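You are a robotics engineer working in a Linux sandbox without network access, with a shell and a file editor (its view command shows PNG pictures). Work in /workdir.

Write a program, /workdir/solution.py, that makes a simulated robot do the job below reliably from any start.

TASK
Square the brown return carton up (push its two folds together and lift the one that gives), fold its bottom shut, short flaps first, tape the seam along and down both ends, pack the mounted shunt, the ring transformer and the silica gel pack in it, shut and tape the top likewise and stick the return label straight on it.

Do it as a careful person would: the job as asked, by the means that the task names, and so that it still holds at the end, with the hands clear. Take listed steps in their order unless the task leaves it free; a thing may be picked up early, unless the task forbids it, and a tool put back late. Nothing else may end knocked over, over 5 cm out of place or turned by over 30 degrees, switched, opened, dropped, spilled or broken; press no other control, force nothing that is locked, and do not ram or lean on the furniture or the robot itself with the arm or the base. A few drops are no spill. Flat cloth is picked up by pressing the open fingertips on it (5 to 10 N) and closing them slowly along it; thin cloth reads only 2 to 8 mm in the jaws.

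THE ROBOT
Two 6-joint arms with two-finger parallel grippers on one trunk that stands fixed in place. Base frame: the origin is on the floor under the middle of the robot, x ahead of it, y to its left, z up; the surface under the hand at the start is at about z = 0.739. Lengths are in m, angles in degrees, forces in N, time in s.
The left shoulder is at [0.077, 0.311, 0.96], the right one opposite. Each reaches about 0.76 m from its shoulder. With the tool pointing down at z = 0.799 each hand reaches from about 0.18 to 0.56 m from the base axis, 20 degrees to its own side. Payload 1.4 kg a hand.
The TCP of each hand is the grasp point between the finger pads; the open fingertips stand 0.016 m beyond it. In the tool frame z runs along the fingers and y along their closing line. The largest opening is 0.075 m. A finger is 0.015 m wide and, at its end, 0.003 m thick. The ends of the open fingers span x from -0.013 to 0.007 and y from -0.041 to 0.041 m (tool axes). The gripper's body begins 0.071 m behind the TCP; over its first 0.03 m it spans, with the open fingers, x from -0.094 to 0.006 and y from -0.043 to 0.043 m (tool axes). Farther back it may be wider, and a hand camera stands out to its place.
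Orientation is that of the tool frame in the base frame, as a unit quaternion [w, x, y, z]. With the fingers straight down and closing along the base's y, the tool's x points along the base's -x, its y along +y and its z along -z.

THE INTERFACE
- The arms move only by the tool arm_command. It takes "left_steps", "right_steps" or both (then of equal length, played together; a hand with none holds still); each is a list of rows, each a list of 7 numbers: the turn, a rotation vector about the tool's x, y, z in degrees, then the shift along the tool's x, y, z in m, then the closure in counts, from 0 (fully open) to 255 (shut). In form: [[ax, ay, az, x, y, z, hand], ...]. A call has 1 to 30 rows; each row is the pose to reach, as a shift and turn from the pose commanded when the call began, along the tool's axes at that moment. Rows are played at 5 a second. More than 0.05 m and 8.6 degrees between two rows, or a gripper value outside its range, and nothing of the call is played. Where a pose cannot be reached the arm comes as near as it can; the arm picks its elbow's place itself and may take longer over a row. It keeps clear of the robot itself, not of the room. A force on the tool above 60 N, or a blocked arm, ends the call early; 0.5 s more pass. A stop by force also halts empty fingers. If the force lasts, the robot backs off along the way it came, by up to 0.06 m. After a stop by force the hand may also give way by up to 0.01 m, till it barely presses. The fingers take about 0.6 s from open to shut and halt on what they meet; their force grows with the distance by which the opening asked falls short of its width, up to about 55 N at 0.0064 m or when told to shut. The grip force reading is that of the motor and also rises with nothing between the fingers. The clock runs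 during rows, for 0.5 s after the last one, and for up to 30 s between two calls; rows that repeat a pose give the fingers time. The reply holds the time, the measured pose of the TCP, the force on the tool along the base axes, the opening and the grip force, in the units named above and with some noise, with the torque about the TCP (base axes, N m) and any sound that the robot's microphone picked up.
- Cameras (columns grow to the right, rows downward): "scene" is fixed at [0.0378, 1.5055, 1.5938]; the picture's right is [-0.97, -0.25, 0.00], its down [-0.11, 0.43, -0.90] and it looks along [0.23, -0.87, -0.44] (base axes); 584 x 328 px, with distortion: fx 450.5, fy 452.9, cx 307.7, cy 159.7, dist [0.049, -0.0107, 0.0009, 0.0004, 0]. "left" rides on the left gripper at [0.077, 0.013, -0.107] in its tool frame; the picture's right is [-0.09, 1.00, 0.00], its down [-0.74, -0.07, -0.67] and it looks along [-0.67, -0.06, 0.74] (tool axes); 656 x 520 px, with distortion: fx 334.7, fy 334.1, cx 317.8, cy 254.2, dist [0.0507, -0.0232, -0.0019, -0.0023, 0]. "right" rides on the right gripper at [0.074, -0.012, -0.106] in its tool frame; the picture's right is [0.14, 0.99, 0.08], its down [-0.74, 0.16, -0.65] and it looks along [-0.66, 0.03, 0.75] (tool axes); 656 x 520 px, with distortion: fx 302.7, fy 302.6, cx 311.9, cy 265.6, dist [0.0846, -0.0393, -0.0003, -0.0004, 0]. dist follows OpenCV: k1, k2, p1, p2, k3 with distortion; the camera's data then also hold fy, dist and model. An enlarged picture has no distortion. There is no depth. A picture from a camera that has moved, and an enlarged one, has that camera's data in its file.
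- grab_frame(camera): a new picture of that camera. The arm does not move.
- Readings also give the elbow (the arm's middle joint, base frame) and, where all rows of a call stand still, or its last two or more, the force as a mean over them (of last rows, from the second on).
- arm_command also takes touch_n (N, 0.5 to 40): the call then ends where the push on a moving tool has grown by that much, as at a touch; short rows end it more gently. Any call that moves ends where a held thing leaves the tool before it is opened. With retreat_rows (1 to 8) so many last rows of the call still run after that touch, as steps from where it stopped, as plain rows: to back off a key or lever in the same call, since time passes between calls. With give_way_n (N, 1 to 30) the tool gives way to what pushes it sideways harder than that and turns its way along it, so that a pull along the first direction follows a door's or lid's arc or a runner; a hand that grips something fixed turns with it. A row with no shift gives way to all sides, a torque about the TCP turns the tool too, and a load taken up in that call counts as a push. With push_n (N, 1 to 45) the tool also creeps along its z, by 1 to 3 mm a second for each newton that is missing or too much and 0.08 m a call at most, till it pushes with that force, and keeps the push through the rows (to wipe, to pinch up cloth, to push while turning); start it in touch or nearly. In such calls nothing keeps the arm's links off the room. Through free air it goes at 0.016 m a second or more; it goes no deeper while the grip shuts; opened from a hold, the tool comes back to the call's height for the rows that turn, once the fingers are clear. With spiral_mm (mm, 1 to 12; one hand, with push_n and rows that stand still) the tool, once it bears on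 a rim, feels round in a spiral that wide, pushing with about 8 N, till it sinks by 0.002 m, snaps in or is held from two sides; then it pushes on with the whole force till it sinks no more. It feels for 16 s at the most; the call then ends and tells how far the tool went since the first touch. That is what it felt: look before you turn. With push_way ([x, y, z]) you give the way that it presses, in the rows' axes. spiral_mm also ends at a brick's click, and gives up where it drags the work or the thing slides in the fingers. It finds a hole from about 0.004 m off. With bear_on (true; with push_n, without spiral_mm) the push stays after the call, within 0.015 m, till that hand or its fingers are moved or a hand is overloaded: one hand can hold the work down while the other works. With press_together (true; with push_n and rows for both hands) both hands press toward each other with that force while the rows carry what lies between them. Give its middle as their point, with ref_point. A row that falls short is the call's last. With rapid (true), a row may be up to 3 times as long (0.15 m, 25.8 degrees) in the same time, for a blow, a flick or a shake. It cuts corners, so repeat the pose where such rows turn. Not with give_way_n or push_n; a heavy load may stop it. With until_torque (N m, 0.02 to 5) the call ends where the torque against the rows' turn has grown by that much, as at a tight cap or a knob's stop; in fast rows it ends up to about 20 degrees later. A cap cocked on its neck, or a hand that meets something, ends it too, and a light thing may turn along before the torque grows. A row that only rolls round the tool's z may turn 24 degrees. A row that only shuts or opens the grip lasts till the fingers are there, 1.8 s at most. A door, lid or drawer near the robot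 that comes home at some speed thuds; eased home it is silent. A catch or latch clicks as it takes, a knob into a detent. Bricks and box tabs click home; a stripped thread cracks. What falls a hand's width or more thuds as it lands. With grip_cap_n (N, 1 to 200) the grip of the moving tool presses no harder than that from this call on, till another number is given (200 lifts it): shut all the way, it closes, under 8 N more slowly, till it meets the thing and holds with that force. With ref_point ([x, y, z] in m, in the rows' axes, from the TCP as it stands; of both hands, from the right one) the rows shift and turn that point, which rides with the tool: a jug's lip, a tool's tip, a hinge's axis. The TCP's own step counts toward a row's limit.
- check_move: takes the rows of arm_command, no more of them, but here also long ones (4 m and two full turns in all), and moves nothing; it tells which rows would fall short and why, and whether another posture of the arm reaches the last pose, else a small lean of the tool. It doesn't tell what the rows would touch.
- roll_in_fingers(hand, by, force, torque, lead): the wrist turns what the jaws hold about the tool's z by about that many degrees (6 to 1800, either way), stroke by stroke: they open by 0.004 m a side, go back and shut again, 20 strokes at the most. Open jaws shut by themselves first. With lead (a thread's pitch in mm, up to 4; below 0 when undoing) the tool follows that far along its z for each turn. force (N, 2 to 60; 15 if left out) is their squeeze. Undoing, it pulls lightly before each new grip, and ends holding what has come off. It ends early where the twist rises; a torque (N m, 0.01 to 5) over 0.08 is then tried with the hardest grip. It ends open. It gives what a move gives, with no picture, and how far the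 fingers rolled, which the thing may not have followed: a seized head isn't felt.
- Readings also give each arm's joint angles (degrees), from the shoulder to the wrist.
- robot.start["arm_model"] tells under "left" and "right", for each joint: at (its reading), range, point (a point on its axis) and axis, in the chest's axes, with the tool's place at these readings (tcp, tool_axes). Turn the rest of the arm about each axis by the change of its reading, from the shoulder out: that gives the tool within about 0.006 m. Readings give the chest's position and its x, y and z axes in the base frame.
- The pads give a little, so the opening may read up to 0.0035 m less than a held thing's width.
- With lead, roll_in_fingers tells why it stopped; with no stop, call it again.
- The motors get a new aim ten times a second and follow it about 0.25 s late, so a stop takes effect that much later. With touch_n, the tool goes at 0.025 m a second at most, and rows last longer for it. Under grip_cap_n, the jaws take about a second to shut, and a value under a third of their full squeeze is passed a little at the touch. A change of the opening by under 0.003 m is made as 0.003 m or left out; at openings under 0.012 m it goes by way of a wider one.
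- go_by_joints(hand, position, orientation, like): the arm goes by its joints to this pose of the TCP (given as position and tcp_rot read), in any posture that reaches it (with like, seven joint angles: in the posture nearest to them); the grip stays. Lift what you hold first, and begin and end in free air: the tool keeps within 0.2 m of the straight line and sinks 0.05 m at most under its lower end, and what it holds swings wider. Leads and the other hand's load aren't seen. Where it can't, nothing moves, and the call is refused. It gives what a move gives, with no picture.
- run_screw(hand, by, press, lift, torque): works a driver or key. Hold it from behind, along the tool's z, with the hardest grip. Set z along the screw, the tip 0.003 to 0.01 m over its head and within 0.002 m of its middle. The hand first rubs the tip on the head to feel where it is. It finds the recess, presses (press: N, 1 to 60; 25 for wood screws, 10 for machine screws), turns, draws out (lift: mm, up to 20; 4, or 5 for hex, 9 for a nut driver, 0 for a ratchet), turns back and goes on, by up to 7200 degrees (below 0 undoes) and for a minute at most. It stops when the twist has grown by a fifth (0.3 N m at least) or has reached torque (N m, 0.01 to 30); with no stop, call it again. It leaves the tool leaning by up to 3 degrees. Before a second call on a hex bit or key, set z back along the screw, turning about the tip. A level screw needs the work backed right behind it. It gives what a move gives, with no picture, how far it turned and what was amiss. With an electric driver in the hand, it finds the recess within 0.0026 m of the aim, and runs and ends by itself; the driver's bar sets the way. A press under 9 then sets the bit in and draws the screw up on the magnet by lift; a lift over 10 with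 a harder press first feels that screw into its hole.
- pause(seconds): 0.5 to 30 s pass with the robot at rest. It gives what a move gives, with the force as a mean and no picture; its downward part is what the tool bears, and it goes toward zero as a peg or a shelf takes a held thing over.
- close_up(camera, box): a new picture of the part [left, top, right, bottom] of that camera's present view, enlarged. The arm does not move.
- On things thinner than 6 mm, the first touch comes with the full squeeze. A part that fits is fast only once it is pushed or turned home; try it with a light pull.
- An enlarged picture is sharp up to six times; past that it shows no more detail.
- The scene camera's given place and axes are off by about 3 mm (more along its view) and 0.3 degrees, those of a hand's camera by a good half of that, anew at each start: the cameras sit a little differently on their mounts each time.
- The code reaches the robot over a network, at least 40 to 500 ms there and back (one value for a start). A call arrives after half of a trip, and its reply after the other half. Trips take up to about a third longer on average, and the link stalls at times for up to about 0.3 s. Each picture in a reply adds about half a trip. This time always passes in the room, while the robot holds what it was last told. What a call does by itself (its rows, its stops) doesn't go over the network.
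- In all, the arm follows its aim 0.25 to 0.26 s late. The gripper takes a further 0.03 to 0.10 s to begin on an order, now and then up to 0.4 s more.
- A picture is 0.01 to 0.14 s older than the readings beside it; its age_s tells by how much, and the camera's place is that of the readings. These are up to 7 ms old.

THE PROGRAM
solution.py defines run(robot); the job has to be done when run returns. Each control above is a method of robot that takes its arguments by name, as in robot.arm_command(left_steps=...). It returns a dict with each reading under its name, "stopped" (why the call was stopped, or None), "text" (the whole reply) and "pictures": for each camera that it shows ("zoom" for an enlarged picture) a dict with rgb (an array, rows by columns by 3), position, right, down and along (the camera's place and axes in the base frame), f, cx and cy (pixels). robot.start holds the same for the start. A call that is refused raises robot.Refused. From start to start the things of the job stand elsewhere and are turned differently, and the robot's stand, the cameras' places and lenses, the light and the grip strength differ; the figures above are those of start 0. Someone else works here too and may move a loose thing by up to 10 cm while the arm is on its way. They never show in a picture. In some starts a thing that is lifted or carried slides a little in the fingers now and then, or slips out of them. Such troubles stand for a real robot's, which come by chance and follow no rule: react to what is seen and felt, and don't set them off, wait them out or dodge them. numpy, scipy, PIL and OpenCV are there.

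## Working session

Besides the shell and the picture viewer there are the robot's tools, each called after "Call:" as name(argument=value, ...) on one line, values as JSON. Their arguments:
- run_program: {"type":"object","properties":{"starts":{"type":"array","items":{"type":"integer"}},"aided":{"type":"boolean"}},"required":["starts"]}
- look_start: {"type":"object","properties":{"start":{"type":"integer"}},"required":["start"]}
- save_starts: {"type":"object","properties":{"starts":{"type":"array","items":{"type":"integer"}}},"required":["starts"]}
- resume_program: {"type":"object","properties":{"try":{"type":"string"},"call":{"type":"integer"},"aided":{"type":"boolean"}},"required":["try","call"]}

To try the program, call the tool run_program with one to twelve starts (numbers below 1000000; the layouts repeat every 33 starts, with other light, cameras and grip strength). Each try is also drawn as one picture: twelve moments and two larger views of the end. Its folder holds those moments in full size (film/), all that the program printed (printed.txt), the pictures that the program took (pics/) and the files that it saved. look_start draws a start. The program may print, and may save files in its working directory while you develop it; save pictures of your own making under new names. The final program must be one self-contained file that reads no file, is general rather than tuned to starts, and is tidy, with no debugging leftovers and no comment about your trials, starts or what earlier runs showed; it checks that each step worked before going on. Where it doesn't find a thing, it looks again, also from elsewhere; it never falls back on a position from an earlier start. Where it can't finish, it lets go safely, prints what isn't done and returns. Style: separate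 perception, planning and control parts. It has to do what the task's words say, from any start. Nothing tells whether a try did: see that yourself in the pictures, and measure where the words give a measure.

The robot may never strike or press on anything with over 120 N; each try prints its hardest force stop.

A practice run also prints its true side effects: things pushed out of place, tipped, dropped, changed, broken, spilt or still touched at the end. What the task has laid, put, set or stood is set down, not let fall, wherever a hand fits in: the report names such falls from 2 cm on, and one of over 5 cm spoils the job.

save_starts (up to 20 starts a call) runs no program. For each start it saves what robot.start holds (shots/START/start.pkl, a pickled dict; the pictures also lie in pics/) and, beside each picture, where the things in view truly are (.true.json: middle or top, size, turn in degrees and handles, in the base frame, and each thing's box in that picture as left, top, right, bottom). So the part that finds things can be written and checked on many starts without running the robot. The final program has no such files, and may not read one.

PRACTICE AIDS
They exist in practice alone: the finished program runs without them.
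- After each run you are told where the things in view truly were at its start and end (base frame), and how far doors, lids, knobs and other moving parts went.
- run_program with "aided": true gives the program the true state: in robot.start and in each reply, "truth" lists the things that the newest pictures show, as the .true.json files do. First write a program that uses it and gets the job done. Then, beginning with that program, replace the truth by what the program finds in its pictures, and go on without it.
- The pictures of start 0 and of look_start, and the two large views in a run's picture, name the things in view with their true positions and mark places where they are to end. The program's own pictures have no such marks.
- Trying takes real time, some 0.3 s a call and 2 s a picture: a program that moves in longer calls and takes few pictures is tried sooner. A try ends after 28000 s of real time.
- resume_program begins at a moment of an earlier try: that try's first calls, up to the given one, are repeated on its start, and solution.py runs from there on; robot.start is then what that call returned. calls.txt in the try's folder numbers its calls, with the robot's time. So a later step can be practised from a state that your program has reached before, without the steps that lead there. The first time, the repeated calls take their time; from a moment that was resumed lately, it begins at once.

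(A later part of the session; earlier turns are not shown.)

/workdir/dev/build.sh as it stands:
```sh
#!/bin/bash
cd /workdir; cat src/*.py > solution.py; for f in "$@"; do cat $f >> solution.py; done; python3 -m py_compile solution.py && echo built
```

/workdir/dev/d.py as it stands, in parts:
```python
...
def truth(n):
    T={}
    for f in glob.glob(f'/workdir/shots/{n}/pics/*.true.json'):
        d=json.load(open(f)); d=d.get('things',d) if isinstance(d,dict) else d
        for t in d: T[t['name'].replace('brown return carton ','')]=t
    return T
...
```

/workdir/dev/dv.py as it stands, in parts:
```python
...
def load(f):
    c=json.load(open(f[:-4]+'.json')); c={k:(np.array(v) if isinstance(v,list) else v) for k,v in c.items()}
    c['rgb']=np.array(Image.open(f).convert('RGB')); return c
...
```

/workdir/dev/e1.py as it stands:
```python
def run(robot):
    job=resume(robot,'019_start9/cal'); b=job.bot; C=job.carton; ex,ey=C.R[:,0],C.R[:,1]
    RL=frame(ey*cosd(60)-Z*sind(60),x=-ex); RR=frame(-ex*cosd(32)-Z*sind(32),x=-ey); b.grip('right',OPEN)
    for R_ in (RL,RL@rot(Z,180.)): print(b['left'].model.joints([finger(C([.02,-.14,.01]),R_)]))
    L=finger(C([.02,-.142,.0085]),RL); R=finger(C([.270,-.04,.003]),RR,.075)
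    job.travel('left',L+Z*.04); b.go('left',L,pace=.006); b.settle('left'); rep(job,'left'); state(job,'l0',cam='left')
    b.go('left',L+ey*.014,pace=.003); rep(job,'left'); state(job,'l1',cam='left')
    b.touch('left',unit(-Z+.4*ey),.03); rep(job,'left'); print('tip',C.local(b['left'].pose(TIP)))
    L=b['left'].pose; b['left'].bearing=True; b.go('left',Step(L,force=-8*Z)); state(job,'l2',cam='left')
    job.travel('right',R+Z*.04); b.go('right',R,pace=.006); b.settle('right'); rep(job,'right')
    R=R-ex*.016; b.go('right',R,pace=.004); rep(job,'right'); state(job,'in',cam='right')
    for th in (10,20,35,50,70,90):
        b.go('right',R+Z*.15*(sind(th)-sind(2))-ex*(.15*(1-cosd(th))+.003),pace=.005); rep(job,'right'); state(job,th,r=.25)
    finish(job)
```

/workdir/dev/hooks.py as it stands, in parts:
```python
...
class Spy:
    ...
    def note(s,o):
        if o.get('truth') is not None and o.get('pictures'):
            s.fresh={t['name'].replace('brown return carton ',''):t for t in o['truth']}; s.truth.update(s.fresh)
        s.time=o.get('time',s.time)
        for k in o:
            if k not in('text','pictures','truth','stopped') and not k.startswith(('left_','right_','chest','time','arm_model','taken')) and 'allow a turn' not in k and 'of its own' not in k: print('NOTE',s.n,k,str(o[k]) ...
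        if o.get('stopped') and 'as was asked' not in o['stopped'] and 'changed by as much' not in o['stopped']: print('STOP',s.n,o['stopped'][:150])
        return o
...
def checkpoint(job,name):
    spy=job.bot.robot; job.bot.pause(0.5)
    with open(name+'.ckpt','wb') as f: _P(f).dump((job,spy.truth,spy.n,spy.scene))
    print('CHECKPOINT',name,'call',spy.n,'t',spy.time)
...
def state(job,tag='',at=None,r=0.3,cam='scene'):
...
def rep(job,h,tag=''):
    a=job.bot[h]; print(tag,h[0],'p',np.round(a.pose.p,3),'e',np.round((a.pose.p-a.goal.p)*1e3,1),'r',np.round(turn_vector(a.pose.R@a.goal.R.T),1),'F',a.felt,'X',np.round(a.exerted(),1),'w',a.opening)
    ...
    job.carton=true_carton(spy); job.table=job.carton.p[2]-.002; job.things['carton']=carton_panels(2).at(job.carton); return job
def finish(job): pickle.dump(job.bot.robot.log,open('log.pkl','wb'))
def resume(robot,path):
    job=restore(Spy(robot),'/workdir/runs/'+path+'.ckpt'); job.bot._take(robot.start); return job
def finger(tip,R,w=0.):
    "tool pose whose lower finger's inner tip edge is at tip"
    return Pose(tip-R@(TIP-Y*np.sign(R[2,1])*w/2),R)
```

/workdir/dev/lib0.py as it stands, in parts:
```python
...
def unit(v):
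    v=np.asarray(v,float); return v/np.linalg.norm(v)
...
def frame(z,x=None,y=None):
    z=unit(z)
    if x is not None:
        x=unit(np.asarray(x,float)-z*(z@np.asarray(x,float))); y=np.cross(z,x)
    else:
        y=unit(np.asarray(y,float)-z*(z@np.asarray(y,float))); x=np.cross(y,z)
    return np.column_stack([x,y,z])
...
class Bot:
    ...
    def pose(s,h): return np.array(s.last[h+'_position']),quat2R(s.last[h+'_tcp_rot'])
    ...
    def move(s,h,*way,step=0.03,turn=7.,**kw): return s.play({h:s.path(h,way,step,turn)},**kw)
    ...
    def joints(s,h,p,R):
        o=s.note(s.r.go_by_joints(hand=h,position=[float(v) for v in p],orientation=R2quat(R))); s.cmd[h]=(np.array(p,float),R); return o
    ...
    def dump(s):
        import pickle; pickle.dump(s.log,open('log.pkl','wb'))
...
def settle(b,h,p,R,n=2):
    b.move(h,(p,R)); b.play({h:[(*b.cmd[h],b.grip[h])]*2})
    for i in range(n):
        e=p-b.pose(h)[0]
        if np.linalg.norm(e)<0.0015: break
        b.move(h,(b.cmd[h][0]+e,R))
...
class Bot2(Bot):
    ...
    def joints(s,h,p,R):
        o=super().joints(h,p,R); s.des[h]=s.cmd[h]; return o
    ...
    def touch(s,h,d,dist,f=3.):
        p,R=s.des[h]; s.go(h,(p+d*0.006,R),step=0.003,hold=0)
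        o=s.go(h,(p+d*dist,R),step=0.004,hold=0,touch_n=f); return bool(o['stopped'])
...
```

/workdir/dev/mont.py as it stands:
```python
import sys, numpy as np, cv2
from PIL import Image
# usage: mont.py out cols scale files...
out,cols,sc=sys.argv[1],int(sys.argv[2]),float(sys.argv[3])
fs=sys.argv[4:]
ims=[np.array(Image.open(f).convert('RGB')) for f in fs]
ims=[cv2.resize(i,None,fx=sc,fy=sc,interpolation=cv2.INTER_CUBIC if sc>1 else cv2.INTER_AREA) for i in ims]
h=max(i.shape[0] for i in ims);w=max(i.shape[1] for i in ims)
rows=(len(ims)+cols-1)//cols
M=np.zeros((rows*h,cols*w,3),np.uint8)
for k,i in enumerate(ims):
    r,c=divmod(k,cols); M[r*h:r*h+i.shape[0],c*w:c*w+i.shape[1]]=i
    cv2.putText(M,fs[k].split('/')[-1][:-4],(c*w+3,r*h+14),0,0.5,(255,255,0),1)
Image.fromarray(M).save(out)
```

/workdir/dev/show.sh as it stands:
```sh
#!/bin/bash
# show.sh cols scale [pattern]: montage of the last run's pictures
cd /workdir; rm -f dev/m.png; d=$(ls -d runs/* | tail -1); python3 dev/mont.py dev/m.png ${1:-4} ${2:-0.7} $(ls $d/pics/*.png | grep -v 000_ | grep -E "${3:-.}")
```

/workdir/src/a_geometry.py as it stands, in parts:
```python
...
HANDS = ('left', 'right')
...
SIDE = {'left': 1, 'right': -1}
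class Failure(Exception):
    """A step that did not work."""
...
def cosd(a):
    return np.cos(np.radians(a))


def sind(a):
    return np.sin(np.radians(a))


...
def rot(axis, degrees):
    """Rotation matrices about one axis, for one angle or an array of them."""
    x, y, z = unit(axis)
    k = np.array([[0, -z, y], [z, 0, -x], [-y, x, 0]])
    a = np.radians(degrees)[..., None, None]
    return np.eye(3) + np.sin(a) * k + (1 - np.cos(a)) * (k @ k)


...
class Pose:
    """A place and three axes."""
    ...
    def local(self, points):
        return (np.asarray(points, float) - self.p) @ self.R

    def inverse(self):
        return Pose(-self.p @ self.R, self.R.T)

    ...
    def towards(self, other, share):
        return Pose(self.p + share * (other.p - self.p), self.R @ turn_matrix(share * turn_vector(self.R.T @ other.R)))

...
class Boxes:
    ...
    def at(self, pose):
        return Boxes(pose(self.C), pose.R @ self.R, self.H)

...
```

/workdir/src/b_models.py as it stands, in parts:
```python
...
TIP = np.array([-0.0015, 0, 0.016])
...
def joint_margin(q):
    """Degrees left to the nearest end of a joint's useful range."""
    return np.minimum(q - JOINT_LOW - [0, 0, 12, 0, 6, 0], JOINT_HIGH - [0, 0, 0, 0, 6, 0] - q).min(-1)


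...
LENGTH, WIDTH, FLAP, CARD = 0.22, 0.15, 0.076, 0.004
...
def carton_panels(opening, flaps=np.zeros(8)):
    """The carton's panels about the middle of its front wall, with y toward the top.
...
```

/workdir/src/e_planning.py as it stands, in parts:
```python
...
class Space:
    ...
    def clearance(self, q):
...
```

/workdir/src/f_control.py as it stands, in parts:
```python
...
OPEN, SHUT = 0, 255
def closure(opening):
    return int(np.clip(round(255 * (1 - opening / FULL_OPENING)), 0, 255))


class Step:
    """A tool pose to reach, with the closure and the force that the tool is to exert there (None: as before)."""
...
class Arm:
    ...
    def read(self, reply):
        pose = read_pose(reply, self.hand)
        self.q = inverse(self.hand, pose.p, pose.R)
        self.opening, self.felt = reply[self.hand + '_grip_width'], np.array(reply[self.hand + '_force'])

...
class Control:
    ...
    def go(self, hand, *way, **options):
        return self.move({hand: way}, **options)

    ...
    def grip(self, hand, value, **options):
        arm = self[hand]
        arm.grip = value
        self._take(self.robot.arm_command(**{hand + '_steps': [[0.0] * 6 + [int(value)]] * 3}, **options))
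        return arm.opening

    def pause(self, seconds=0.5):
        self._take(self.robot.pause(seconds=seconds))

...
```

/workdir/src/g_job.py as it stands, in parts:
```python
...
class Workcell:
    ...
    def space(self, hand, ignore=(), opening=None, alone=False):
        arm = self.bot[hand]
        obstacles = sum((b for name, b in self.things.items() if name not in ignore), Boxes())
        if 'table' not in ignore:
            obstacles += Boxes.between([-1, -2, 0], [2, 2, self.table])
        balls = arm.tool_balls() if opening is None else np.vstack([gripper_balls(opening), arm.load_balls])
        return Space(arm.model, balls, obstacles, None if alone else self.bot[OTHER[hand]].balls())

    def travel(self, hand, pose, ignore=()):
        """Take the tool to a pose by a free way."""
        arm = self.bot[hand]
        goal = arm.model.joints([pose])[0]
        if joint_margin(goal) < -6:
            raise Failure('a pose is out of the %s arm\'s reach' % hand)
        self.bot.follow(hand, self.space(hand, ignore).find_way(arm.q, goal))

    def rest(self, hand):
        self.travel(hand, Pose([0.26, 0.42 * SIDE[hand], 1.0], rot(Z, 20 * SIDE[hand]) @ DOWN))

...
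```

Call:
resume_program(try="runs/019_start9", call=38, aided=true)

```text
start 9: the program crashed; ended at 109 s after 1 calls; force stops 0; side effects: none; picture: runs/021_start9/film.png
truly, at the start (base frame, m): brown return carton middle [0.489, 0.125, 0.747], turned -80.0 degrees; mounted shunt middle [0.491, 0.417, 0.76], turned -88.0 degrees; brown return carton inside top [0.441, 0.117, 0.824], turned -80.0 degrees; ring transformer middle [0.707, 0.185, 0.764], turned -98.0 degrees; silica gel pack middle [0.705, 0.329, 0.761], turned 49.0 degrees; return label middle [0.583, -0.429, 0.821], turned -127.0 degrees; brown return carton back bottom flap middle [0.423, -0.038, 0.757], turned to 0.0 degrees (shut 90.0, open 0.0); brown return carton left bottom flap middle [0.395, 0.145, 0.754], turned to 0.0 degrees (shut 90.0, open 0.0); brown return carton front bottom flap middle [0.397, 0.109, 0.747], turned to 0.0 degrees (shut 90.0, open 0.0); brown return carton back wall middle [0.515, -0.022, 0.757], turned to 178.0 degrees (shut 90.0, open 0.0); brown return carton left wall middle [0.483, 0.16, 0.754], turned to 2.0 degrees (shut 90.0, open 0.0); brown return carton left top flap middle [0.572, 0.175, 0.754], turned to 0.0 degrees (shut 90.0, open 0.0); brown return carton back top flap middle [0.608, -0.006, 0.757], turned to 0.0 degrees (shut 90.0, open 0.0); brown return carton front top flap middle [0.582, 0.142, 0.747], turned to 0.0 degrees (shut 90.0, open 0.0); red tape gun middle [0.594, -0.266, 0.775], turned -14.0 degrees
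truly, at the end (base frame, m): brown return carton middle [0.489, 0.125, 0.747], turned -80.0 degrees; mounted shunt middle [0.491, 0.417, 0.76], turned -88.0 degrees; brown return carton inside top [0.441, 0.117, 0.824], turned -80.0 degrees; ring transformer middle [0.707, 0.185, 0.764], turned -98.0 degrees; silica gel pack middle [0.705, 0.329, 0.761], turned 49.0 degrees; return label middle [0.583, -0.429, 0.821], turned -127.0 degrees; brown return carton left bottom flap middle [0.395, 0.145, 0.754], turned to 0.0 degrees (shut 90.0, open 0.0); label feeder middle [0.603, -0.445, 0.783], turned -127.0 degrees; brown return carton left wall middle [0.483, 0.16, 0.754], turned to 2.0 degrees (shut 90.0, open 0.0); brown return carton front bottom flap middle [0.397, 0.109, 0.747], turned to 0.0 degrees (shut 90.0, open 0.0); red tape gun middle [0.594, -0.266, 0.775], turned -14.0 degrees
truly, parts that move: brown return carton back bottom flap turns from 90 (shut) to 0 (open) degrees: 0 at the start, 0 to 0 on the way, 0 at the end; brown return carton left bottom flap turns from 90 (shut) to 0 (open) degrees: 0 at the start, 0 to 0 on the way, 0 at the end; brown return carton front bottom flap turns from 90 (shut) to 0 (open) degrees: 0 at the start, 0 to 0 on the way, 0 at the end; brown return carton back wall turns from 90 (shut) to 0 (open) degrees: 178 at the start, 178 to 178 on the way, 178 at the end; brown return carton left wall turns from 90 (shut) to 0 (open) degrees: 2 at the start, 2 to 2 on the way, 2 at the end; brown return carton left top flap turns from 90 (shut) to 0 (open) degrees: 0 at the start, 0 to 0 on the way, 0 at the end; brown return carton back top flap turns from 90 (shut) to 0 (open) degrees: 0 at the start, 0 to 0 on the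 way, 0 at the end; brown return carton front top flap turns from 90 (shut) to 0 (open) degrees: 0 at the start, 0 to 0 on the way, 0 at the end
[[ 45.226   24.3357 138.3792  -0.7902 115.8597 140.3405]]
[[ 53.3123  34.8226 118.1147  12.597  118.1436 -31.1122]]
Traceback (most recent call last):
  File "solution.py", line 1006, in run
    job.travel('left',L+Z*.04); b.go('left',L,pace=.006); b.settle('left'); rep(job,'left'); state(job,'l0',cam='left')
    ~~~~~~~~~~^^^^^^^^^^^^^^^^
  File "solution.py", line 901, in travel
    raise Failure('a pose is out of the %s arm\'s reach' % hand)
<run_path>.Failure: a pose is out of the left arm's reach
```

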